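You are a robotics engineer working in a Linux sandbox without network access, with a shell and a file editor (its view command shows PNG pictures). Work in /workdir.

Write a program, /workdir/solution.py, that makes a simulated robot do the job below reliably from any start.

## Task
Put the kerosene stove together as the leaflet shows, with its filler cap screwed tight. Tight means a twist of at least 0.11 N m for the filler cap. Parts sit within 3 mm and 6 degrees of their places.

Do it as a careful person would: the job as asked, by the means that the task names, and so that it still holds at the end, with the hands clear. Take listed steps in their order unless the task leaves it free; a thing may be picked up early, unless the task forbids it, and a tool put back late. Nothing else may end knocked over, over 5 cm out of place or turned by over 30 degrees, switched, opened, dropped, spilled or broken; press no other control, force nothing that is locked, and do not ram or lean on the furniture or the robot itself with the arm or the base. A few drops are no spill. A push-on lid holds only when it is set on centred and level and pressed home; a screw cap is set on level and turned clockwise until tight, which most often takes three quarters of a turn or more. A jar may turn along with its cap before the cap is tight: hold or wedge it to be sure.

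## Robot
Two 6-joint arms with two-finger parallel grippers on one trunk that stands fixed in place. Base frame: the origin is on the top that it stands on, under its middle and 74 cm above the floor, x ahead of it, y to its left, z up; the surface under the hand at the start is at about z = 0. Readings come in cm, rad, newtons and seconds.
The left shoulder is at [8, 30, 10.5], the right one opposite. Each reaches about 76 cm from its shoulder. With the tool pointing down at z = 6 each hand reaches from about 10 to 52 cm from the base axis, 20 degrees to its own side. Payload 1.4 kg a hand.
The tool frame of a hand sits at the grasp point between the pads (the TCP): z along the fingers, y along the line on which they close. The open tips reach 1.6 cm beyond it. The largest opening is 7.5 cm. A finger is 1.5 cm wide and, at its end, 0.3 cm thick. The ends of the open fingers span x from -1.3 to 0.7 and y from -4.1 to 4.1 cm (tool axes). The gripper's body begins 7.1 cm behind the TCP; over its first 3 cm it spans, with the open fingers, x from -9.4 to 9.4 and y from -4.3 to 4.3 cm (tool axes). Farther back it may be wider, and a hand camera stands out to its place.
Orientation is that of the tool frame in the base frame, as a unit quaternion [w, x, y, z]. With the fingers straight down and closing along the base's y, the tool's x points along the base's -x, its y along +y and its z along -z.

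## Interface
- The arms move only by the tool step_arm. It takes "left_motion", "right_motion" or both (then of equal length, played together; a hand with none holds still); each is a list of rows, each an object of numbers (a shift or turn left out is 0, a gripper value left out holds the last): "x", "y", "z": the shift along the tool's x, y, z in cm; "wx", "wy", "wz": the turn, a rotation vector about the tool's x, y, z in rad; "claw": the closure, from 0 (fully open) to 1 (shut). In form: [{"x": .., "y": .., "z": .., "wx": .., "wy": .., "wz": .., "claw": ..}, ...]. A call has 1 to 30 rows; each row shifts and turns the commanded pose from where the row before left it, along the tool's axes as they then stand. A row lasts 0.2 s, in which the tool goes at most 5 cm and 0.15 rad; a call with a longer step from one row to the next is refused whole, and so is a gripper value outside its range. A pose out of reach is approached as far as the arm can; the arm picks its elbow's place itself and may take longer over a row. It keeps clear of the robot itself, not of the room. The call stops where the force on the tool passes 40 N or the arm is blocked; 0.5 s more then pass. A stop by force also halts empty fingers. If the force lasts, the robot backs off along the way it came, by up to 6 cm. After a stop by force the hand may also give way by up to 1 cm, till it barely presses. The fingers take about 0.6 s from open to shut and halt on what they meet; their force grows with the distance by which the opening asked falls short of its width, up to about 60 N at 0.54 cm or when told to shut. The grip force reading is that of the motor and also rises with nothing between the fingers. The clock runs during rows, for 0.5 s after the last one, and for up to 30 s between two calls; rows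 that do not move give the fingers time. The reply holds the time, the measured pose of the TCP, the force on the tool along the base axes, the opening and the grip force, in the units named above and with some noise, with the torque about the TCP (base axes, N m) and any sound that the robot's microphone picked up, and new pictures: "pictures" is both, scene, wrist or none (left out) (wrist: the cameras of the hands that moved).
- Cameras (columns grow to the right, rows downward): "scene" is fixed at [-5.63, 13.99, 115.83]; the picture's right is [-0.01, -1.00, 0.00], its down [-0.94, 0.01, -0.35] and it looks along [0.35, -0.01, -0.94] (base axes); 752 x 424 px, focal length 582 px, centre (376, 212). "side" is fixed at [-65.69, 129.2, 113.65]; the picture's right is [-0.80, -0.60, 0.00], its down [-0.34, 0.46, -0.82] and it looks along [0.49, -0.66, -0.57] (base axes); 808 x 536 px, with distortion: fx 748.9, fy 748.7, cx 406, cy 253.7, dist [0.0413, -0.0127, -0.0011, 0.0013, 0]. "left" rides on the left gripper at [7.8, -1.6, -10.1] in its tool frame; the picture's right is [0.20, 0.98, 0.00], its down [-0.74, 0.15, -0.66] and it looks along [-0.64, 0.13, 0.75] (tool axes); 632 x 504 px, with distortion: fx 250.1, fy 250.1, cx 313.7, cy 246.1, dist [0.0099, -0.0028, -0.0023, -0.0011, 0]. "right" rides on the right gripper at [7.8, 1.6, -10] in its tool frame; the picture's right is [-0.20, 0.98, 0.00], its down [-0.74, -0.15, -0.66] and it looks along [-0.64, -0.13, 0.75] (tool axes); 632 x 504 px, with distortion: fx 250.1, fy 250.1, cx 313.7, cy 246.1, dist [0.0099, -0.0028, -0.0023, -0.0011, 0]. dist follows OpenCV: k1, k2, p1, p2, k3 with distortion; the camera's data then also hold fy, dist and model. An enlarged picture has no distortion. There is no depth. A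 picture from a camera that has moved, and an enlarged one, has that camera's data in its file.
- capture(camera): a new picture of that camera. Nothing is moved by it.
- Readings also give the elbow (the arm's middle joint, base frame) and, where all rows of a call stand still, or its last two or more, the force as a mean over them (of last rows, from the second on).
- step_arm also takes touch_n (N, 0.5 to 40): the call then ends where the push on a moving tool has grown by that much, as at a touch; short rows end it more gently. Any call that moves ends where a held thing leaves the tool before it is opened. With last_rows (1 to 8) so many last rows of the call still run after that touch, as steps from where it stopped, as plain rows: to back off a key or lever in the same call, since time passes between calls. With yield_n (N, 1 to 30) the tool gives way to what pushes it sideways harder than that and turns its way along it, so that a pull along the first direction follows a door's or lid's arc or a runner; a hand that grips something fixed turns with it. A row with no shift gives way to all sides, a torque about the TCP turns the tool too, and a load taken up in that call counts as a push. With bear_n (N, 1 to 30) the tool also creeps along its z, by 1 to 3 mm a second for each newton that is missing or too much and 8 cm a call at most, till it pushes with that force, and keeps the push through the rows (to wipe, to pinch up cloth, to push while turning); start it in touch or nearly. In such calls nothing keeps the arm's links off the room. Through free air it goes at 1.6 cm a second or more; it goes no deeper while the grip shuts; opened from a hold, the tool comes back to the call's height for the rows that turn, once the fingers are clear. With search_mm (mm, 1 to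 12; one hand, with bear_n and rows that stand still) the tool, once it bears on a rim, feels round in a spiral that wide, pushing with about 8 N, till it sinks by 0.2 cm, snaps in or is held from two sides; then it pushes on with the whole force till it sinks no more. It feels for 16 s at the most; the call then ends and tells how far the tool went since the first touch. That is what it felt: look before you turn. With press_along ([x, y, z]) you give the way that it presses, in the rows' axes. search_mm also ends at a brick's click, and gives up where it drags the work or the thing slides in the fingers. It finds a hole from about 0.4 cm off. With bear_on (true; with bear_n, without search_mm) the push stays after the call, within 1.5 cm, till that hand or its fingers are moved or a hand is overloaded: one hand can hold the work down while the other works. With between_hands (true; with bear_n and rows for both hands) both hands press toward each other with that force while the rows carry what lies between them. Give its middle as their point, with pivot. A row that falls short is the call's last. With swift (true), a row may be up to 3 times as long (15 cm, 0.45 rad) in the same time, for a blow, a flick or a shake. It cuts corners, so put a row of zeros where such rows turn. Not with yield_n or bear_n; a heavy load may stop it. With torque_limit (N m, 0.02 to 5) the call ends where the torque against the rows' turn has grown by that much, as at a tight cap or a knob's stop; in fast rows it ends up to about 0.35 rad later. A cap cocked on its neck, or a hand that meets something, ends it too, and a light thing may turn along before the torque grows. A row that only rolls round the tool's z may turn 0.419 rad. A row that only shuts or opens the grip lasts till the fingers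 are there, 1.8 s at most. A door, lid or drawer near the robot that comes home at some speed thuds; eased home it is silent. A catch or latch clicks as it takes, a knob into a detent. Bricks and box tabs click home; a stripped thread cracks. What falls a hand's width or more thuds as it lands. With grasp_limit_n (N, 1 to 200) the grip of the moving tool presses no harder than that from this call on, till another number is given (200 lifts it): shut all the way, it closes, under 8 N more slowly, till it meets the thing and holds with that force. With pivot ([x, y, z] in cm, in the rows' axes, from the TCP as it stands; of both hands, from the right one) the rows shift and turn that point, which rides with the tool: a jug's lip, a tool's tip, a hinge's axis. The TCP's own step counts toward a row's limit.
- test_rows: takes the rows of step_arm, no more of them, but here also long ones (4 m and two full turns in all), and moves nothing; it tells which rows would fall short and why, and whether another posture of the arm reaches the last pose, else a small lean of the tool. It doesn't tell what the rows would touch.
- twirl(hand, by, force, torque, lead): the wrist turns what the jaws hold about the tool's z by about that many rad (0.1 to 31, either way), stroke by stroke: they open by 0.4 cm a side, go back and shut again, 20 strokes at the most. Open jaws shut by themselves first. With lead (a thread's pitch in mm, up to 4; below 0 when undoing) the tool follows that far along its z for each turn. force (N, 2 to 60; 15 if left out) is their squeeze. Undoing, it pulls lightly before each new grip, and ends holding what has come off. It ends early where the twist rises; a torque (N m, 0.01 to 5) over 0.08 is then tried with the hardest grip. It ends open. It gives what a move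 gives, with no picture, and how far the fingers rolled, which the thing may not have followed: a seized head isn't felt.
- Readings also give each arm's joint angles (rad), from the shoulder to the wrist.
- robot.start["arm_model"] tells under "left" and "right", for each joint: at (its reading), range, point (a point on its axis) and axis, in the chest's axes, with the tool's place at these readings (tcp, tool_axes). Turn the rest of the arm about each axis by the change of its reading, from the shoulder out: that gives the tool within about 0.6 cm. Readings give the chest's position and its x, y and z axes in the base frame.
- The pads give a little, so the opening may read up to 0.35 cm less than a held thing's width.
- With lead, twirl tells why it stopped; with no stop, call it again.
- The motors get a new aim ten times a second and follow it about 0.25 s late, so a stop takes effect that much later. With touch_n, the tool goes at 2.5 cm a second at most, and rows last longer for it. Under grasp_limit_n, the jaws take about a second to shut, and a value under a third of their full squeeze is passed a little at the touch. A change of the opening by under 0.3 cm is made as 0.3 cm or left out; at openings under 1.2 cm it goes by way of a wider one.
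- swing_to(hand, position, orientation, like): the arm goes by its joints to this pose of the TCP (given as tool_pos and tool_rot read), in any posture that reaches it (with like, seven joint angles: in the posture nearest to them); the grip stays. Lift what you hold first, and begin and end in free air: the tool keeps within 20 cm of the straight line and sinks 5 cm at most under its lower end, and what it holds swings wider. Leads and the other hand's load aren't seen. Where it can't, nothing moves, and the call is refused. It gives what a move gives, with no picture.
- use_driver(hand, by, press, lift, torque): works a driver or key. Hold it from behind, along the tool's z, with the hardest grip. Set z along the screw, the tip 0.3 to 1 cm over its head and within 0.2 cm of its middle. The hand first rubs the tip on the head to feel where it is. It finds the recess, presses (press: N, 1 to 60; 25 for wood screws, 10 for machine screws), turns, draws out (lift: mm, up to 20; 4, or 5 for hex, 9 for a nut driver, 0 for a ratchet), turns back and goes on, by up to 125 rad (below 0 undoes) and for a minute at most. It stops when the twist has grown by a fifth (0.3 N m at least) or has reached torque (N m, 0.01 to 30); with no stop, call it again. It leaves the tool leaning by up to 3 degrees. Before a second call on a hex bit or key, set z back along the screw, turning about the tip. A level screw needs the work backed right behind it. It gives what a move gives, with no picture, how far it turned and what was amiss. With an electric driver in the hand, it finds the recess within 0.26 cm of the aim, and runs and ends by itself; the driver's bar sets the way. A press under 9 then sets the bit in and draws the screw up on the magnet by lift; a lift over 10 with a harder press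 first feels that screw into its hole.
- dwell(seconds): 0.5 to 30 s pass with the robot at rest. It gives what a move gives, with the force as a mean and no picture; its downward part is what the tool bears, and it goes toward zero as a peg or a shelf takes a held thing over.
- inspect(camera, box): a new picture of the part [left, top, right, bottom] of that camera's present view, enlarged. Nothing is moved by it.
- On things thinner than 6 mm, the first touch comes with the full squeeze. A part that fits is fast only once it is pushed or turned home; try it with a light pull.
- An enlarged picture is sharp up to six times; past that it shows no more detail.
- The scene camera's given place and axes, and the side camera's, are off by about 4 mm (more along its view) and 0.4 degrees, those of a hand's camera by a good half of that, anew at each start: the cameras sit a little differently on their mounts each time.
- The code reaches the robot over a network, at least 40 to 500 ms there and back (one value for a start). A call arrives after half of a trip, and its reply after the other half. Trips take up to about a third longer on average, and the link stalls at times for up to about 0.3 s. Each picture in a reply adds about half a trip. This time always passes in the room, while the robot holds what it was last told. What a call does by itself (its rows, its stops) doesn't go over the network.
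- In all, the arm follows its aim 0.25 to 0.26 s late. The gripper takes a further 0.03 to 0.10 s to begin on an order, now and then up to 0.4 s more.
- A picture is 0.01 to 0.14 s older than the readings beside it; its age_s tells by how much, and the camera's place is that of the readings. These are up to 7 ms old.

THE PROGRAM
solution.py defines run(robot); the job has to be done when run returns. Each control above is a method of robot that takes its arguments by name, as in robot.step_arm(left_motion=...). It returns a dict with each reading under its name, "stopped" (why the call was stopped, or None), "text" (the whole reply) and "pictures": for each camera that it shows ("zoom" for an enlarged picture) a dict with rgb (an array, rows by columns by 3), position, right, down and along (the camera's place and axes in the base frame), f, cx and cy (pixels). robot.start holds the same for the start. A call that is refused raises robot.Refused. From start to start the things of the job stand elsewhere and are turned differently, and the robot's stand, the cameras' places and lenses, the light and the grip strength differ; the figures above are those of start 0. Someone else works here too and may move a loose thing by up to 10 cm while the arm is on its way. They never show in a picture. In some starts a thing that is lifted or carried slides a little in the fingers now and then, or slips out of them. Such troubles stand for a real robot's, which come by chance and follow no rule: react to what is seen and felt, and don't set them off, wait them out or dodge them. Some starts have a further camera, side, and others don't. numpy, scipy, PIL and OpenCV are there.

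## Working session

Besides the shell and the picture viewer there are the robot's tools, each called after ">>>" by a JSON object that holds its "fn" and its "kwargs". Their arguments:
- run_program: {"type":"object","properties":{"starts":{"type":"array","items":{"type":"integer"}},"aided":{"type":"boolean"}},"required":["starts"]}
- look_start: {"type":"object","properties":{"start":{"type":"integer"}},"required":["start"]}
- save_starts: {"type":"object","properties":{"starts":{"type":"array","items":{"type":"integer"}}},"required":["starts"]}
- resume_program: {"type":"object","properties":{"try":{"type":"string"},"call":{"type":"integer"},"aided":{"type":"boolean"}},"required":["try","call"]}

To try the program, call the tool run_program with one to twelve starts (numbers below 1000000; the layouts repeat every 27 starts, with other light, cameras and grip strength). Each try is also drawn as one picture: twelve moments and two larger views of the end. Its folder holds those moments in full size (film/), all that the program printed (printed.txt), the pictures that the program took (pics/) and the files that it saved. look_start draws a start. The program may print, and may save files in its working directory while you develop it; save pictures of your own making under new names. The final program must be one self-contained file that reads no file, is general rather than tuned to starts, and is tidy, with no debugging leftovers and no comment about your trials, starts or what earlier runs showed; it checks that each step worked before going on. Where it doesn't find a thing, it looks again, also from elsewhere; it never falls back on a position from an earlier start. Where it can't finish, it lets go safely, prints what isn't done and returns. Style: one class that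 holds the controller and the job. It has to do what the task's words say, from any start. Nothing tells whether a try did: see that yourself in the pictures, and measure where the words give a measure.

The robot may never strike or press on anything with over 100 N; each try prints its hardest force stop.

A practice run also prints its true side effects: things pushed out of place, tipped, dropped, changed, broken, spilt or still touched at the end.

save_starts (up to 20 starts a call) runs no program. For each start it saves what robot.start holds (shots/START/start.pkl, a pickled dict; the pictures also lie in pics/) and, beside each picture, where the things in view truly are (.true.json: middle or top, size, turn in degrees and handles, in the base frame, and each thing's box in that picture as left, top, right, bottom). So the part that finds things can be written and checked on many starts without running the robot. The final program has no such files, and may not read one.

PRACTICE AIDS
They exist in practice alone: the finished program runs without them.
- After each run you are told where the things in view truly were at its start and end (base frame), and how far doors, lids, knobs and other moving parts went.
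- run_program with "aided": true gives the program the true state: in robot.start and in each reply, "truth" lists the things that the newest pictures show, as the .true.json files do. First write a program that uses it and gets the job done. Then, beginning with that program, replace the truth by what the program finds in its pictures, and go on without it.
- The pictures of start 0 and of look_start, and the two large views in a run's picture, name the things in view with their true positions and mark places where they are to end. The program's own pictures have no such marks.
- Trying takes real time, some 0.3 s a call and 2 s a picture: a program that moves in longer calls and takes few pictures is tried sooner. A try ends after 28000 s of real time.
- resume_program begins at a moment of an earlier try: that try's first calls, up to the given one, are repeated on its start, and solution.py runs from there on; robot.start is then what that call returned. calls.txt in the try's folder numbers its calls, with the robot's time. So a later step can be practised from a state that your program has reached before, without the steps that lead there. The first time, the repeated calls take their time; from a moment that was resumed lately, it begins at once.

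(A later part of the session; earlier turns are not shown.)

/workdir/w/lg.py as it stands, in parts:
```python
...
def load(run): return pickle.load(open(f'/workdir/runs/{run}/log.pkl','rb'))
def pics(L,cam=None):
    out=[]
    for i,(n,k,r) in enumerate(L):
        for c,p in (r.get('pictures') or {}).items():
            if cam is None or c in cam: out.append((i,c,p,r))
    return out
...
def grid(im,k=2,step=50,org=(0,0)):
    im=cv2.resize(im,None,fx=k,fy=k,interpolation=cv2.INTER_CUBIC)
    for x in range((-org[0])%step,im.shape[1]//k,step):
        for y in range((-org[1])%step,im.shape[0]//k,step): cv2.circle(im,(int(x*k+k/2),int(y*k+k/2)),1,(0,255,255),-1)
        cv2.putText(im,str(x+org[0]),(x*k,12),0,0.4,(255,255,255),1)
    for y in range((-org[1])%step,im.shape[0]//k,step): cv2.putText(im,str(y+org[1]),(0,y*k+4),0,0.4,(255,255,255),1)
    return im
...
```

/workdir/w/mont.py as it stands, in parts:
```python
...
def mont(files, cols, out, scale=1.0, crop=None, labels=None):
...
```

```bash
cd /workdir; cat w/ef.py; cat w/vis0.py; cat w/lg.py; cat w/t5.py; cat w/s_geo.py
```

```text
from vis0 import *
from scipy.ndimage import map_coordinates
class Model:
    def __init__(s): s.rings=[]; s.sides=[]; s.lines=[]; s.tubes=[]; s.boxes=[]
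    def samples(s,eye,ds=0.35,counts=None):
        P=[];D=[];G=[];cn=[];k=0
        def N(l,m):
            n=counts[len(cn)] if counts else max(m,int(l/ds)); cn.append(n); return n
        for x,y,r,z in s.rings:
            n=N(2*np.pi*r,14); a=np.arange(n)*2*np.pi/n
            P.append(np.c_[x+r*np.cos(a),y+r*np.sin(a),np.full(n,z)]); D.append(np.c_[-np.sin(a),np.cos(a),0*a]); G.append(np.full(n,k)); k+=1
        L=list(s.lines)
        for x,y,r,z0,z1 in s.sides:
            v=eye[:2]-[x,y]; b=np.arctan2(v[1],v[0]); c=np.arccos(min(1,r/np.hypot(*v)))
            for a in (b-c,b+c): L.append(([x+r*np.cos(a),y+r*np.sin(a),z0],[x+r*np.cos(a),y+r*np.sin(a),z1]))
        for a,b in L:
            a=np.array(a,float); b=np.array(b,float); l=np.linalg.norm(b-a); n=N(l,3); t=(np.arange(n)+.5)/n
            P.append(a+t[:,None]*(b-a)); D.append(np.tile((b-a)/l,(n,1))); G.append(np.full(n,k)); k+=1
        return np.vstack(P),np.vstack(D),np.concatenate(G),cn
    def hidden(s,P,eye,eps=0.03):
        V=eye-P; hid=np.zeros(len(P),bool)
        if s.tubes:
            t=np.array(s.tubes,float); vz=np.where(abs(V[:,2:])<1e-6,1e-6,V[:,2:])
            a=(t[:,4]+eps-P[:,2:])/vz; b=(t[:,5]-eps-P[:,2:])/vz
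            lo=np.maximum(np.minimum(a,b),0); hi=np.minimum(np.maximum(a,b),1)
            x=P[:,:1]-t[:,0]; y=P[:,1:2]-t[:,1]; A=V[:,:1]**2+V[:,1:2]**2+1e-9; B=x*V[:,:1]+y*V[:,1:2]; C=x*x+y*y
            f=lambda u:A*u*u+2*B*u+C
            hid|=((lo<hi)&(f(np.clip(-B/A,lo,hi))<(t[:,3]-eps)**2)&(np.maximum(f(lo),f(hi))>(t[:,2]+eps)**2)).any(1)
        for T,hs in s.boxes:
            p=app(inv(T),P); v=V@T[:3,:3]; v=np.where(abs(v)<1e-6,1e-6,v); hs=np.array(hs)-eps
            a=(-hs-p)/v; b=(hs-p)/v
            hid|=np.maximum(np.minimum(a,b).max(1),0)<np.minimum(np.maximum(a,b).min(1),1)
        return hid
def prep(p,sig=0.9):
    if ('g',sig) not in p:
        im=cv2.GaussianBlur(p['rgb'].astype(np.float32),(0,0),sig); b=cv2.GaussianBlur(im.mean(-1),(0,0),10)[...,None]+25
        p['g',sig]=(cv2.Sobel(im,-1,1,0,scale=1/8)/b,cv2.Sobel(im,-1,0,1,scale=1/8)/b)
    return p['g',sig]
def grad(p,uv,n,sig=0.9):
    gx,gy=prep(p,sig); sh=uv.shape[:-1]
    m=uv.reshape(len(uv),-1,2).astype(np.float32)
    g=cv2.remap(gx,m,None,cv2.INTER_LINEAR)*n[:,None,:1]+cv2.remap(gy,m,None,cv2.INTER_LINEAR)*n[:,None,1:]
    return g
def normals(p,C,P,D):
    uv=proj(p,C,P); t=proj(p,C,P+.01*D)-uv; t/=np.linalg.norm(t,axis=1,keepdims=True)+1e-12
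    return uv,np.c_[-t[:,1],t[:,0]]
def find(p,uv,n,w,sig=0.9,thr=0.012):
    o=np.arange(-np.ceil(w*2)-1,np.ceil(w*2)+2)*.5; t=np.c_[n[:,1],-n[:,0]]
    g=sum(grad(p,uv[:,None]+o[None,:,None]*n[:,None]+k*t[:,None],n,sig) for k in (-1.2,0,1.2))/3
    m=np.sqrt((g*g).mean(-1)); c=m[:,1:-1]; pk=(c>=m[:,:-2])&(c>m[:,2:])&(c>thr)
    sc=np.where(pk,np.sqrt(c)*np.exp(-.5*(o[1:-1]/(w*.7))**2),0); i=sc.argmax(1)+1; r=np.arange(len(uv))
    a,b,c=m[r,i-1],m[r,i],m[r,i+1]
    return o[i]+.25*(a-c)/np.minimum(a-2*b+c,-1e-9),np.where(sc.max(1)>0,b,0)
GM={'left':[(246,190),(212,380),(318,380),(328,350),(366,352),(376,215),(392,215),(450,280),(512,385),(462,420),(460,504),(150,504),(128,410),(92,322),(140,275),(200,235)],
    'right':[(240,222),(256,225),(268,350),(310,354),(316,388),(410,380),(376,200),(420,230),(490,290),(520,335),(490,420),(470,504),(170,504),(180,425),(128,395),(190,290)]}
def gmask(c):
    m=np.zeros((504,632),np.uint8); cv2.fillPoly(m,[np.array(GM[c])],1); return cv2.dilate(m,np.ones((15,15),np.uint8))>0
def visible(p,C,M,P,mask=None):
    uv=proj(p,C,P); H,W=p['rgb'].shape[:2]
    v=(uv[:,0]>5)&(uv[:,0]<W-6)&(uv[:,1]>5)&(uv[:,1]<H-6)&((P-C[:3,3])@C[:3,2]>1)&~M.hidden(P,C[:3,3])
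    if mask is not None:
        i=np.clip(uv.round().astype(int),0,[W-1,H-1]); v&=~mask[i[:,1],i[:,0]]
    return v
def delta(x,c): return pose(np.eye(3),c+x[3:])@pose(rotv(x[:3]),0)@pose(np.eye(3),-c)
def fitcam(p,C,M,mask=None,ws=(6,4,3,2,2,1.5,1.5),c=None):
    for w in ws:
        P,D,G,_=M.samples(C[:3,3]); v=visible(p,C,M,P,mask); P,D=P[v],D[v]
        uv,n=normals(p,C,P,D); d,m=find(p,uv,n,w)
        cc=P.mean(0); J=np.stack([((proj(p,delta(e*1e-4,cc)@C,P)-uv)*n).sum(1)/1e-4 for e in np.eye(6)],1)
        x=np.zeros(6)
        for it in range(5):
            r=d-J@x; W=np.minimum(m/.04,1)/(1+(r/(w*.25))**2)
            x=np.linalg.solve(J.T@(J*W[:,None])+np.diag([100]*3+[1]*3),J.T@(W*d))
        C=delta(x,cc)@C
    return C,np.mean((abs(d)<.7)&(m>0)),len(d)
def coarse(p,C,M,c,mask=None,amp=0.12):
    P,D,G,_=M.samples(C[:3,3]); v=visible(p,C,M,P,mask); P,D=P[v],D[v]
    uv,n=normals(p,C,P,D); rng=np.random.default_rng(0)
    J=np.stack([(proj(p,delta(e*1e-4,c)@C,P)-uv)/1e-4 for e in np.eye(6)],-1)
    sd=np.array([amp/2]*3+[.5]*3); X=rng.normal(size=(3000,6))*sd
    for sig,k in ((2.5,.4),(2.0,.2),(1.5,.1),(1.0,.05),(1.0,0)):
        U=uv[:,None]+np.einsum('nij,mj->nmi',J,X)
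        g=grad(p,U,n,sig); sc=np.minimum(np.sqrt((g*g).mean(-1)),.08/sig).mean(0)
        b=X[np.argsort(-sc)[:20]]; X=np.vstack([b,np.repeat(b,50,0)+rng.normal(size=(1000,6))*sd*k])
    return delta(b[0],c)@C
def overlay(p,C,M,mask=None,k=2,col=(0,0,255),im=None):
    P,D,G,_=M.samples(C[:3,3]); v=visible(p,C,M,P,mask)
    if im is None: im=cv2.resize(bgr(p),None,fx=k,fy=k,interpolation=cv2.INTER_CUBIC)
    draw(im,proj(p,C,P[v]),k,col); return im
def bundle(build,par,free,views,ws=(4,3,2,1.5,1.5),prior=None):
    """views: list of [pic,C,mask]; refines cameras and the free parameters."""
    par=dict(par)
    for w in ws:
        M=build(par); Ms=[build({**par,k:par[k]+1e-4}) for k in free]
        H=np.eye(len(free))*20; b=np.zeros(len(free)); keep=[]
        for V in views:
            p,C,mask=V; P,D,G,cn=M.samples(C[:3,3]); v=visible(p,C,M,P,mask)
            uv,n=normals(p,C,P[v],D[v]); d,m=find(p,uv,n,w); cc=P[v].mean(0)
            Jc=np.stack([((proj(p,delta(e*1e-4,cc)@C,P[v])-uv)*n).sum(1)/1e-4 for e in np.eye(6)],1)
            Jm=np.stack([((proj(p,C,m_.samples(C[:3,3],counts=cn)[0][v])-uv)*n).sum(1)/1e-4 for m_ in Ms],1)
            W=np.minimum(m/.04,1)/(1+(d/(w*.35))**2)
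            A=Jc.T@(Jc*W[:,None])+np.diag([100]*3+[1]*3); B=Jc.T@(Jm*W[:,None]); a=Jc.T@(W*d)
            H+=Jm.T@(Jm*W[:,None])-B.T@np.linalg.solve(A,B); b+=Jm.T@(W*d)-B.T@np.linalg.solve(A,a); keep.append((A,B,a,cc))
        x=np.linalg.solve(H,b)
        for k,v in zip(free,x): par[k]+=v
        for V,(A,B,a,cc) in zip(views,keep): V[1]=delta(np.linalg.solve(A,a-B@x),cc)@V[1]
    return par,dict(zip(free,np.sqrt(np.diag(np.linalg.inv(H)))))
def pol(r,deg): return r*np.cos(np.radians(deg)),r*np.sin(np.radians(deg))
TP=dict(R=12.,Z=6.,Rb=8.1,Zb=8.6,a0=7.05,a1=7.2,a2=7.45,az=9.3,b0=5.2,b1=5.35,b2=5.6,bz=9.3,c1=2.2,c2=2.5,cz=9.4,hr=4.3,h1=.76,h0=.66,hz=8.5,sr=10.,s2=1.17,s1=.85,s0=.75,sz=9.,s0z=8.9,fr=10.,f0=.8,f1=1.35,f1z=9.35,f2=1.15,fz=10.4,f3=1.0)
def tank(p):
    M=Model(); g=p.get
    M.rings+=[(0,0,g('R'),g('Z')),(0,0,g('Rb'),g('Zb')),(0,0,g('a0'),g('az')),(0,0,g('a1'),g('az')),(0,0,g('a2'),g('Zb')),(0,0,g('a0'),g('Zb')),
      (0,0,g('b0'),g('bz')),(0,0,g('b1'),g('bz')),(0,0,g('b2'),g('Zb')),(0,0,g('b0'),g('Zb')),(0,0,g('c1'),g('cz')),(0,0,g('c2'),g('Zb')),(0,0,g('Rb'),g('Z'))]
    M.tubes+=[(0,0,0,g('R'),0,g('Z')),(0,0,0,g('Rb'),0,g('Zb')-.12),(0,0,g('a0'),g('a1'),g('Zb')-.1,g('az')),(0,0,g('b0'),g('b1'),g('Zb')-.1,g('bz')),(0,0,0,g('c1'),0,g('cz'))]
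    for k in range(8):
        x,y=pol(g('hr'),22.5+45*k); M.rings+=[(x,y,g('h0'),g('hz'))]
    for a in (90,210,330):
        x,y=pol(g('sr'),a); M.rings+=[(x,y,g('s2'),g('sz')),(x,y,g('s0'),g('s0z')),(x,y,g('s2'),g('Z'))]; M.sides+=[(x,y,g('s2'),g('Z'),g('sz'))]; M.tubes+=[(x,y,0,g('s2'),g('Z')-.1,g('sz')-.13)]
    x,y=0,-g('fr'); M.rings+=[(x,y,g('f0'),g('fz')),(x,y,g('f1'),g('f1z')),(x,y,g('f2'),g('Z'))]; M.sides+=[(x,y,g('f2'),g('Z'),g('f1z')-.2)]
    M.tubes+=[(x,y,0,g('f2'),g('Z')-.1,g('f1z')),(x,y,0,g('f1'),g('f1z')-.2,g('f1z')),(x,y,0,g('f3'),g('f1z')-.1,g('fz'))]
    return M
def rect(p,C,T,xr,yr,k=30,step=1,lab=2):
    """picture resampled on the plane z=0 of frame T"""
    x=np.arange(xr[0],xr[1],1/k); y=np.arange(yr[1],yr[0],-1/k); X,Y=np.meshgrid(x,y)
    uv=proj(p,C,app(T,np.stack([X,Y,0*X],-1))).astype(np.float32)
    im=cv2.remap(bgr(p),uv,None,cv2.INTER_CUBIC)
    for a in np.arange(np.ceil(xr[0]),xr[1],step):
        for b in np.arange(np.ceil(yr[0]),yr[1],step): cv2.circle(im,(int(round((a-xr[0])*k)),int(round((yr[1]-b)*k))),1,(0,255,255) if a and b else (0,0,255),-1)
        if a%lab==0: cv2.putText(im,'%g'%a,(int((a-xr[0])*k)-6,12),0,.4,(255,255,255))
    for b in np.arange(np.ceil(yr[0]),yr[1],step):
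        if b%lab==0: cv2.putText(im,'%g'%b,(0,int((yr[1]-b)*k)+4),0,.4,(255,255,255))
    return im
from lg import *
def campose(p):
    u,_,v=np.linalg.svd(np.c_[p['right'],p['down'],p['along']]); return pose(u@v,p['position'])
def proj(p,C,X):
    d=(np.asarray(X,float)-C[:3,3])@C[:3,:3]; z=np.maximum(d[...,2],1e-3); x=d[...,0]/z; y=d[...,1]/z
    if 'dist' in p:
        k1,k2,p1,p2=p['dist'][:4]; r=np.minimum(x*x+y*y,4); g=1+k1*r+k2*r*r
        x,y=x*g+2*p1*x*y+p2*(r+2*x*x), y*g+p1*(r+2*y*y)+2*p2*x*y
    return np.stack([p['cx']-.5+p['f']*x,p['cy']-.5+p.get('fy',p['f'])*y],-1)
def circ(cx,cy,r,z,n=90):
    a=np.linspace(0,2*np.pi,n,endpoint=False); return np.c_[cx+r*np.cos(a),cy+r*np.sin(a),np.full(n,z)]
def app(T,X): return X@T[:3,:3].T+T[:3,3]
def draw(im,uv,k=1,col=(0,0,255),org=(0,0)):
    for u in uv:
        if np.all(np.abs(u)<1e4): cv2.circle(im,(int(((u[0]-org[0]+.5)*k-.5)*8),int(((u[1]-org[1]+.5)*k-.5)*8)),6,col,-1,cv2.LINE_AA,3)
import pickle,sys,cv2,numpy as np
sys.path.insert(0,'/workdir/w')
from kin import *
from mont import mont
np.set_printoptions(precision=3,suppress=True,linewidth=200)
def load(run): return pickle.load(open(f'/workdir/runs/{run}/log.pkl','rb'))
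def pics(L,cam=None):
    out=[]
    for i,(n,k,r) in enumerate(L):
        for c,p in (r.get('pictures') or {}).items():
            if cam is None or c in cam: out.append((i,c,p,r))
    return out
def bgr(p): return np.ascontiguousarray(p['rgb'][...,::-1])
def grid(im,k=2,step=50,org=(0,0)):
    im=cv2.resize(im,None,fx=k,fy=k,interpolation=cv2.INTER_CUBIC)
    for x in range((-org[0])%step,im.shape[1]//k,step):
        for y in range((-org[1])%step,im.shape[0]//k,step): cv2.circle(im,(int(x*k+k/2),int(y*k+k/2)),1,(0,255,255),-1)
        cv2.putText(im,str(x+org[0]),(x*k,12),0,0.4,(255,255,255),1)
    for y in range((-org[1])%step,im.shape[0]//k,step): cv2.putText(im,str(y+org[1]),(0,y*k+4),0,0.4,(255,255,255),1)
    return im
import json
def fpic(path):
    p=json.load(open(path+'.json')); p={k:(np.array(v,float) if isinstance(v,list) else v) for k,v in p.items()}
    p['rgb']=cv2.imread(path+'.png')[...,::-1].copy(); return p
from ef import *
from scipy.optimize import least_squares
F=pickle.load(open('w/fits2.pkl','rb'))
def grav(h,q):
    out=[]
    T=fk(h,q); m=app(T,np.array([[-3,0,-13.]]))[0]; rr=np.hypot(*(m-BASE[h])[:2])-2
    e=L1*np.sin(q[1]); w=e+L2*np.sin(q[1]+q[2]-A2)
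    return np.array([rr+0.8*w+1.5*e, rr-e+.6*(w-e), rr-w])/30
for run in ('006_start25','006_start15'):
    L=load(run); t=L[0][2]['truth'][0]; T=pose(rz(np.radians(t['yaw'])),[t['centre'][0],t['centre'][1],0])
    for h in BASE:
        S=[]
        for i,c,p,r in pics(L,(h,))[1:]:
            Hr=read_pose(r,h); q=canon(h,r[h+'_joint angles']); S.append([q,inv(Hr)@campose(p),T@F[run,i],campose(p),q-ik(h,L[i][1]['cmd'][h])])
        mount=np.mean([s[1] for s in S],0); u,_,v=np.linalg.svd(mount[:3,:3]); mount[:3,:3]=u@v
        for s in S: s[0]=ik(h,s[3]@inv(mount))
        for mode in ('off','off+cam+world','+grav','+back'):
            lev=('off','off+cam+world','+grav','+back').index(mode)
            sd=np.r_[[.05]*6,[.005]*3,[.2]*3,[.003,.003,.01,.1,.1,.1],[.03]*3,[.01]*6]*np.r_[[1]*6,[1 if lev>0 else 1e-6]*12,[1 if lev>1 else 1e-6]*3,[1 if lev>2 else 1e-6]*6]
            def res(z,pr=True):
                x=z*sd; R=[]
                for q,_,C,_,lag in S:
                    qq=q+x[:6]+np.tanh(lag/.003)*x[21:27]; qq[1:4]+=x[18:21]*grav(h,q)
                    H=delta(x[12:18],T[:3,3])@fk(h,qq); Ht=C@inv(mount@pose(rotv(x[6:9]),x[9:12])); E=inv(H)@Ht
                    R.append(np.r_[E[:3,3]/.05,logr(E[:3,:3])/.003])
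                return np.r_[np.ravel(R),z] if pr else np.array(R)
            z=least_squares(res,np.zeros(27)).x; R=res(z,False); x=z*sd
            print(run[-2:],h,mode,'rms mm',np.round(R[:,:3].std(0)*.5,2),'deg',np.round(np.degrees(R[:,3:].std(0)*.003),2))
            if lev>1: print('     off',x[:6],'cam',x[6:12],'w',x[12:18],'g',x[18:21],'b',x[21:])
import sys; sys.path.insert(0,'/workdir/w')
from dev import *
def run(robot):
    d=Dev(robot)
    for h in BASE:
        q=d.q(h); q[1]-=.3; q[2]-=.1; q[3]=1.3; swing(d,h,fk(h,q))
    d.jmove('left',fk('left',[.9,-.3,1.2,1.2,0,0]))
    h='right'
    for q in ([.3,-.4,1.9,.1,0,0],[.3,-.4,1.9,.1,0,1.57],[.3,-.4,1.9,.1,0,-1.57]):
        T=fk(h,q); d.jmove(h,T,hold=1)
        c=app=T[:3,3]-T[:3,2]*11; zoom(d,'scene',c,2.6); zoom(d,'side',c,3.2)
    d.call('capture',camera='scene'); d.call('capture',camera='side')
    d.jmove('right',fk('right',[-1.6,-.3,1.2,1.2,0,0]))
    d.call('capture',camera='scene'); d.call('capture',camera='side')
    T=robot.start['truth']; seen=set()
    pts=[]
    for t in T:
        if t['name'] not in seen: seen.add(t['name']); pts.append((t['centre'],5 if 'tank' in t['name'] else 6))
    pts[1]=(np.mean([t['centre'] for t in T if 'wick' in t['name']],0),6)
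    pts[-1]=(np.mean([t['centre'] for t in T if 'leg' in t['name']],0),6)
    pts+=[([46,13,1],4.4),([20,3,1],6),([15,-9,1],6),([62,-28,12],2)]
    for c,k in pts: zoom(d,'scene',c,k); zoom(d,'side',c,k)
    for h,q in (('left',[-.6,.2,1.1,1.5,0,0]),('right',[.2,.2,1.1,1.5,0,0])):
        d.jmove(h,fk(h,q))
        for c in (0,.3,.6,.84,1):
            d.move(h,d.cmd[h],claw=c,hold=3,pictures='wrist'); print(d.r[h+'_grip_width'],d.r[h+'_finger_force'])
    d.save()
```

View /workdir/start0/pics/000_scene.png

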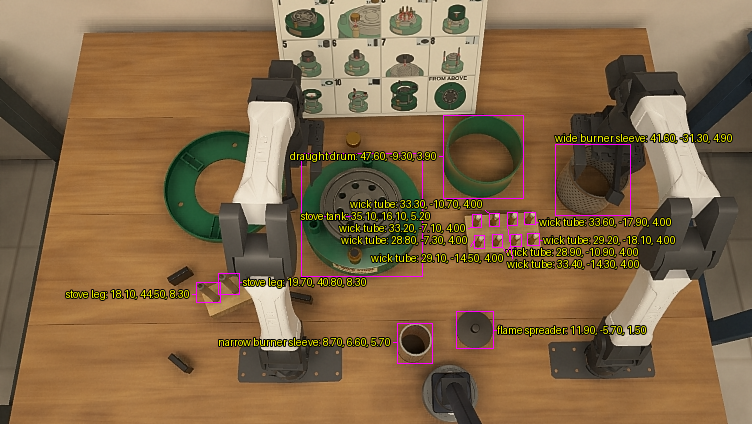

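View /workdir/start0/pics/000_side.png

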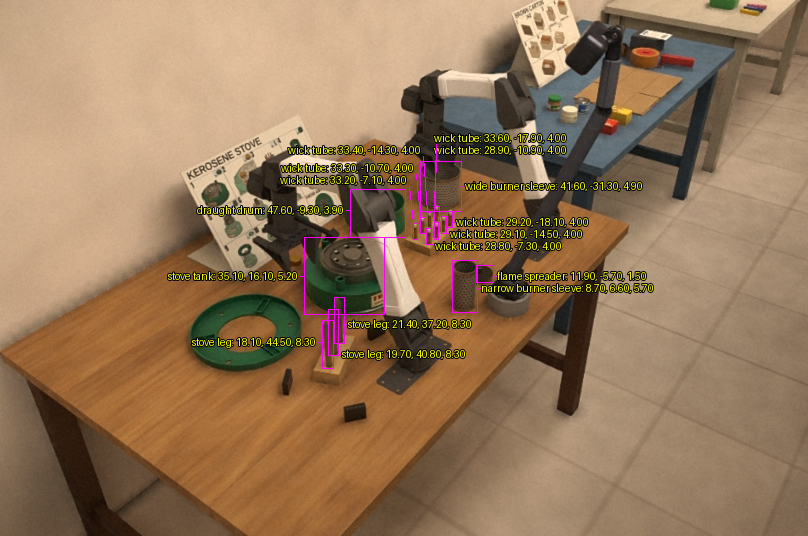

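```bash
cd /workdir; cat w/t6.py; cat w/mont.py; cat > w/t7.py <<'E'
from ef import *
L=load('007_start10'); P=[p for i,c,p,r in pics(L,('zoom',))]
print(len(P))
ims=[bgr(P[i]) for i in (20,21,22,23)]
a=np.vstack([np.hstack([cv2.resize(ims[0],(950,536)),ims[1]]),np.hstack([cv2.resize(ims[2],(950,536)),ims[3]])])
cv2.imwrite('w/m0.png',a)
E
python3 w/t7.py
```

```text
from ef import *
from scipy.optimize import least_squares
L=load('007_start10'); P=pics(L,('zoom',)); par=pickle.load(open('w/tp2.pkl','rb')); M=tank(par)
T=pose(rz(np.radians(-88)),[34.1,-14,0]); cams=[]
for k in (6,7):
    p=P[k][2]; C0=inv(T)@campose(p); C=coarse(p,C0,M,np.array([0,0,8.]),amp=.03); C,q,n=fitcam(p,C,M)
    # pure rotation of the camera that gives the same picture of the tank
    X=M.samples(C[:3,3])[0]; u=proj(p,C,X)
    f=lambda x:np.r_[(proj(p,C0@pose(rotv(x[:3]),x[3:6]),app(pose(rz(x[6]),0),X))-u).ravel()*.1,x[:3]/.007,x[3:6]/.4,x[6]/.005]
    x=least_squares(f,np.zeros(7)).x; print(q,x); cams.append(T@C0@pose(rotv(x[:3]),x[3:6]))
pickle.dump(cams,open('w/cams10.pkl','wb'))
def vert(k,c,xr,yr,s):
    p=P[k][2]; C=cams[k%2]; a=np.arctan2(c[1]-C[1,3],c[0]-C[0,3])
    return rect(p,C,pose(rz(a)@np.array([[0,0,-1],[-1,0,0],[0,1,0.]]),[c[0],c[1],0]),xr,yr,s,lab=1)
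def back(k,uv,z):
    p=P[k][2]; C=cams[k%2]; d=C[:3,:3]@[(uv[0]+.5-p['cx'])/p['f'],(uv[1]+.5-p['cy'])/p['f'],1]; return C[:3,3]+d*(z-C[2,3])/d[2]
ims=[vert(9,(14.4,-50.1),(-2,2),(0,9),90),vert(19,(22.5,15.2),(-2,2),(8,17),90),vert(17,(18.5,-61.6),(-4.5,4.5),(-3,6),90)]
cv2.imwrite('w/m1.png',np.hstack(ims))
mont([bgr(P[k][2]) for k in (22,23,8)],3,'w/m0.png',0.8)
import sys, numpy as np, cv2
def mont(files, cols, out, scale=1.0, crop=None, labels=None):
    ims=[]
    for i,f in enumerate(files):
        im=cv2.imread(f) if isinstance(f,str) else f
        if crop: im=im[crop[1]:crop[3],crop[0]:crop[2]]
        if scale!=1: im=cv2.resize(im,None,fx=scale,fy=scale,interpolation=cv2.INTER_AREA if scale<1 else cv2.INTER_CUBIC)
        im=im.copy()
        if labels: cv2.putText(im,str(labels[i]),(4,16),0,0.55,(0,255,255),2)
        ims.append(im)
    h=max(i.shape[0] for i in ims); w=max(i.shape[1] for i in ims)
    rows=(len(ims)+cols-1)//cols
    M=np.zeros((rows*h,cols*w,3),np.uint8)
    for i,im in enumerate(ims):
        M[i//cols*h:i//cols*h+im.shape[0], i%cols*w:i%cols*w+im.shape[1]]=im
    cv2.imwrite(out,M)
28Traceback (most recent call last):
  File "/workdir/w/t7.py", line 5, in <module>
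    a=np.vstack([np.hstack([cv2.resize(ims[0],(950,536)),ims[1]]),np.hstack([cv2.resize(ims[2],(950,536)),ims[3]])])
                 ~~~~~~~~~^^^^^^^^^^^^^^^^^^^^^^^^^^^^^^^^^^^^^^^
    return _nx.concatenate(arrs, 1, dtype=dtype, casting=casting)
           ~~~~~~~~~~~~~~~^^^^^^^^^^^^^^^^^^^^^^^^^^^^^^^^^^^^^^^
ValueError: all the input array dimensions except for the concatenation axis must match exactly, but along dimension 0, the array at index 0 has size 536 and the array at index 1 has size 539
```

View /workdir/w/m0.png

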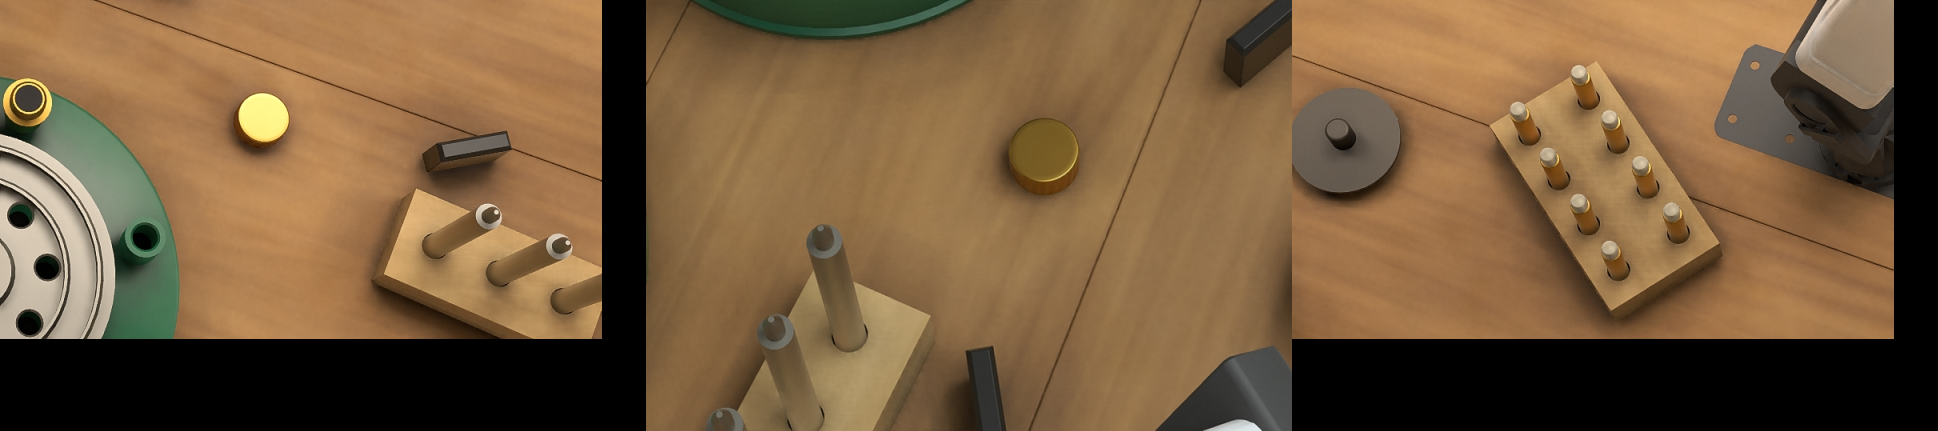

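```bash
cd /workdir; cat > w/t7.py <<'E'
from ef import *
L=load('007_start10'); P=[p for i,c,p,r in pics(L,('zoom',))]
mont([bgr(P[i]) for i in (20,21)],2,'w/m0.png',1.25)
mont([bgr(P[i]) for i in (24,25,26,27)],2,'w/m1.png',1.0)
E
python3 w/t7.py; ls runs/004_start22/pics
```

```text
000_left.json
000_left.png
000_right.json
000_right.png
000_scene.json
000_scene.png
000_side.json
000_side.png
001_zoom.json
001_zoom.png
002_zoom.json
002_zoom.png
003_zoom.json
003_zoom.png
004_zoom.json
004_zoom.png
005_zoom.json
005_zoom.png
006_zoom.json
006_zoom.png
007_zoom.json
007_zoom.png
008_zoom.json
008_zoom.png
009_zoom.json
009_zoom.png
010_zoom.json
010_zoom.png
011_zoom.json
011_zoom.png
013_zoom.json
013_zoom.png
014_zoom.json
014_zoom.png
015_zoom.json
015_zoom.png
016_zoom.json
016_zoom.png
017_zoom.json
017_zoom.png
018_zoom.json
018_zoom.png
019_zoom.json
019_zoom.png
020_zoom.json
020_zoom.png
021_zoom.json
021_zoom.png
```

View /workdir/w/m0.png

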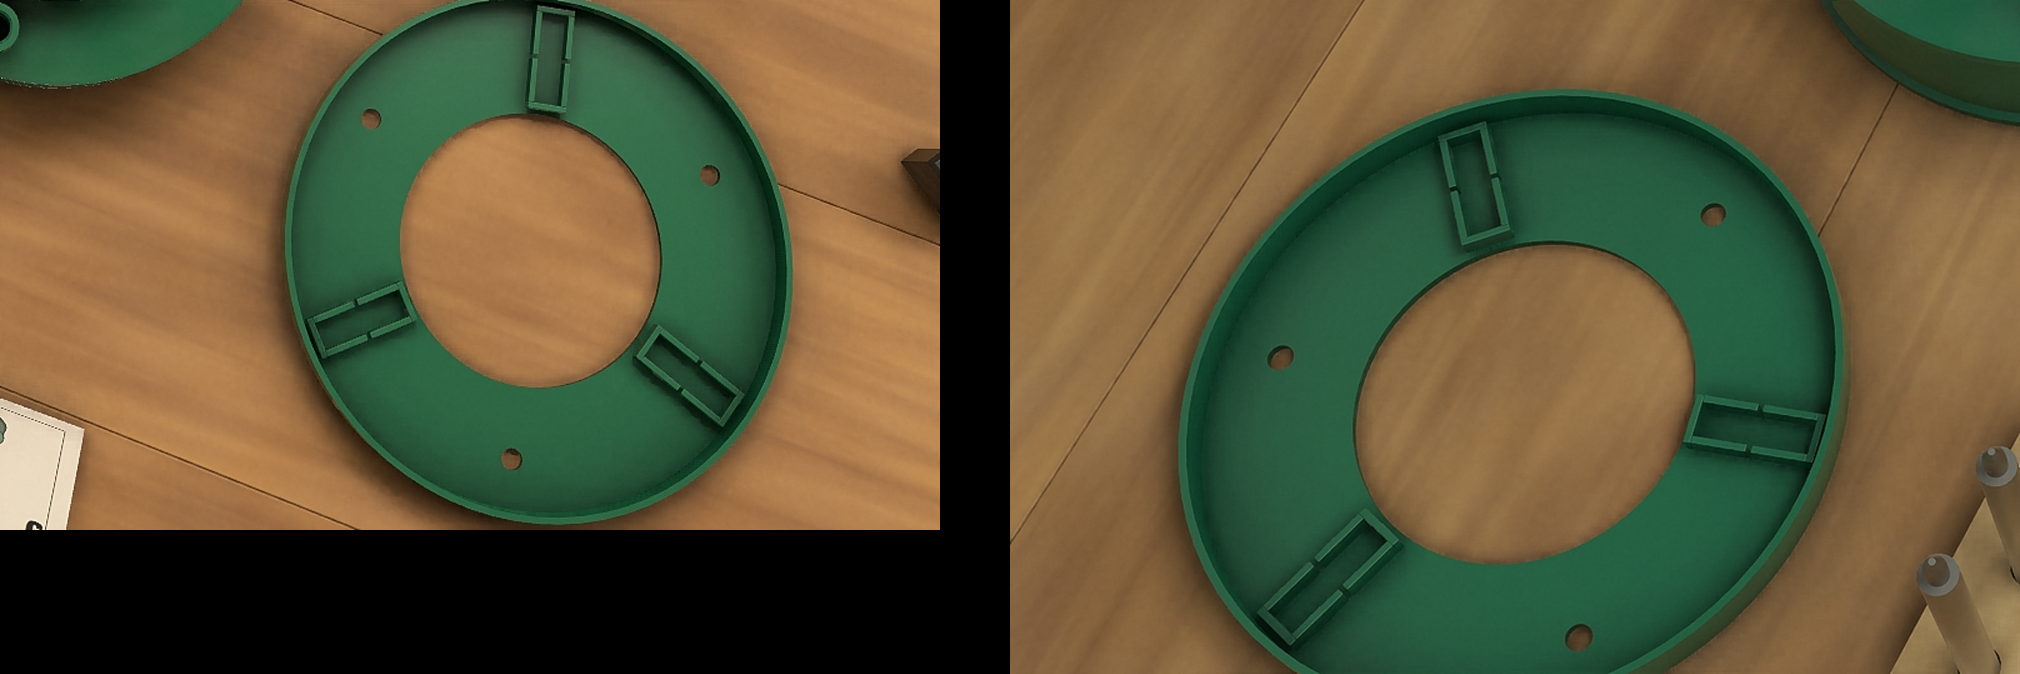

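View /workdir/w/m1.png

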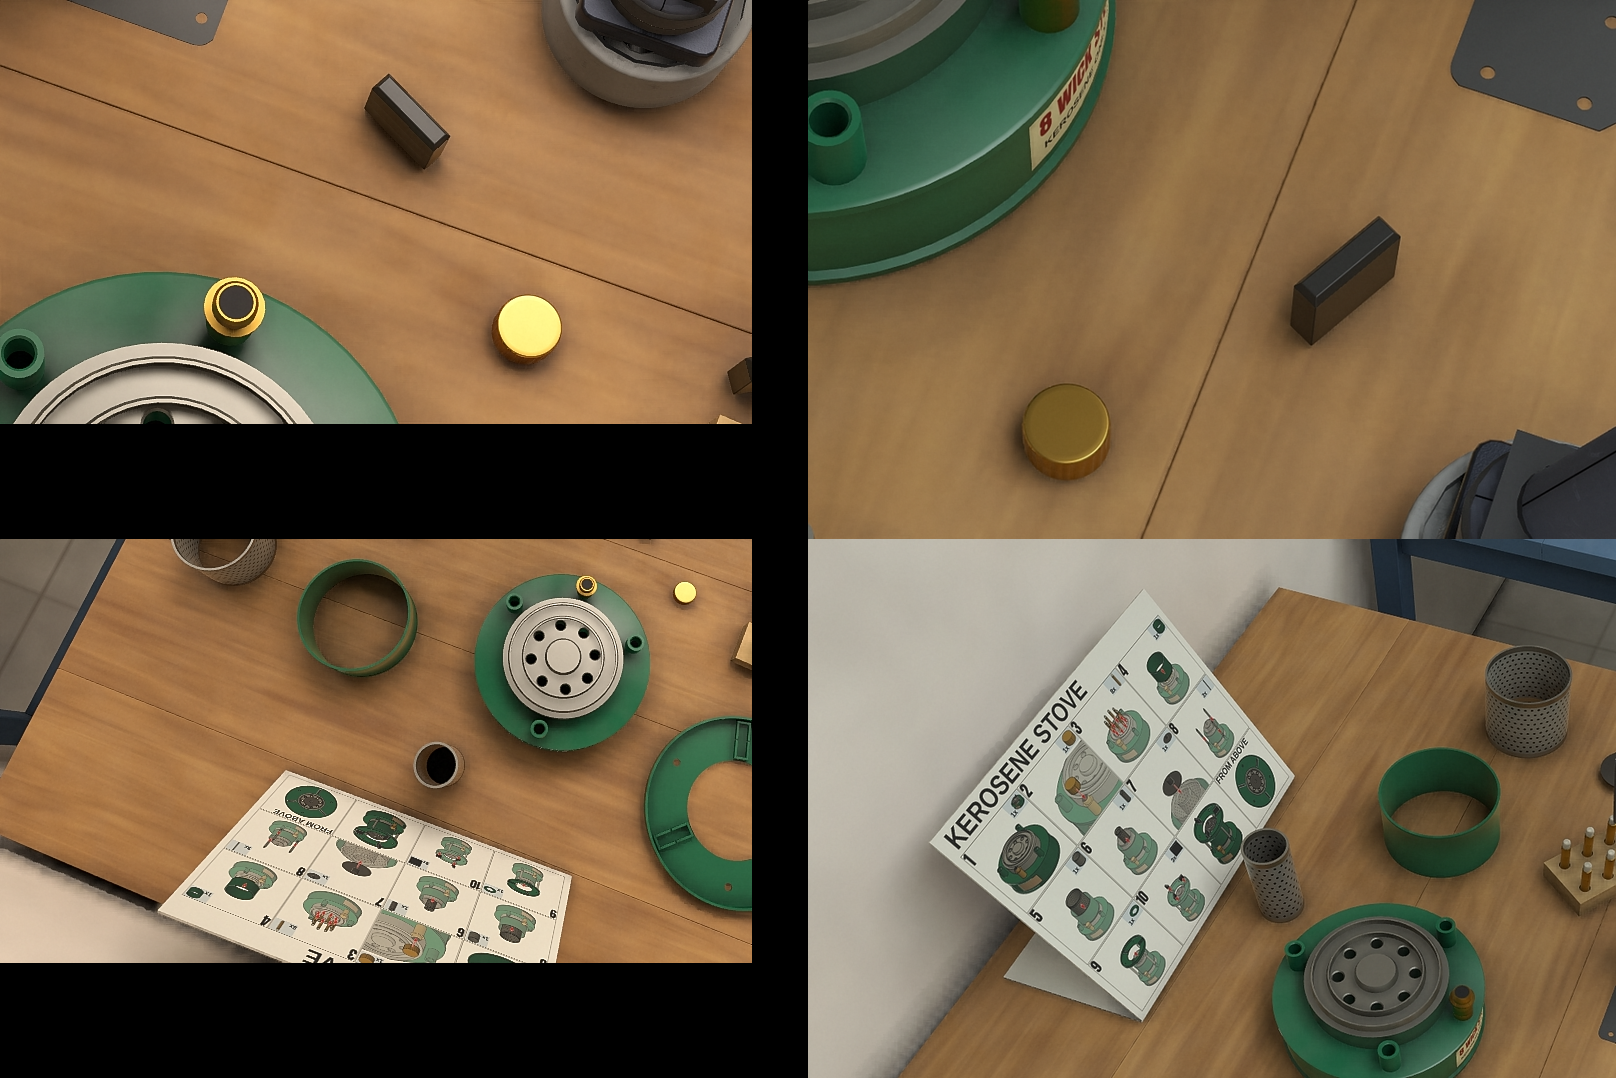

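```bash
cd /workdir; cat > w/t8.py <<'E'
from ef import *
L=load('007_start10'); P=[p for i,c,p,r in pics(L,('zoom',))]; cams=pickle.load(open('w/cams10.pkl','rb'))
def ray(k,uv):
    p=P[k]; C=cams[k%2]; d=C[:3,:3]@[(uv[0]+.5-p['cx'])/p['f'],(uv[1]+.5-p['cy'])/p['f'],1]; return C[:3,3],d/np.linalg.norm(d)
def back(k,uv,z):
    o,d=ray(k,uv); return o+d*(z-o[2])/d[2]
def tri(k,a,b):
    A=0;B=0
    for kk,uv in ((k,a),(k+1,b)):
        o,d=ray(kk,uv); M=np.eye(3)-np.outer(d,d); A=A+M; B=B+M@o
    return np.linalg.solve(A,B)
if __name__=='__main__':
    print([ (P[k]['rgb'].shape,P[k]['f']) for k in range(20,28)])
    # leaflet
    a=tri(26,(288,771-539),(1294-808,777-539)); b=tri(26,(572,875-539),(1145-808,1020-539)); c=tri(26,(158,911-539),(1145-808,590-539))
    print(a,b,c,np.linalg.norm(a-b),np.linalg.norm(a-c),np.degrees(np.arcsin((c-a)[2]/np.linalg.norm(a-c))))
    print('holes',[tri(20,np.array(u)/1.25,(np.array(v)-[1010,0])/1.25) for u,v in (((371,118),(1713,215)),((710,175),(1578,638)),((512,459),(1280,358)))])
    mont([grid(bgr(P[24])[50:200,330:480],6,10,(330,50)),grid(bgr(P[25])[200:350,460:610],6,10,(460,200))],2,'w/m0.png')
E
python3 w/t8.py
```

```text
[((424, 752, 3), 1807.8), ((539, 808, 3), 2188.9), ((424, 752, 3), 2469.8), ((539, 808, 3), 2963.9), ((424, 752, 3), 2468.4), ((539, 808, 3), 2963.9), ((424, 752, 3), 827.2), ((539, 808, 3), 1001.2)]
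[ 61.259 -44.26    0.462] [59.848 -2.91   0.631] [ 76.201 -44.258  25.994] 41.374802217611595 29.58210774905911 59.662548678396945
holes [array([41.056,  5.766,  0.454]), array([37.628, 22.626,  0.49 ]), array([53.922, 17.201,  0.536])]
```

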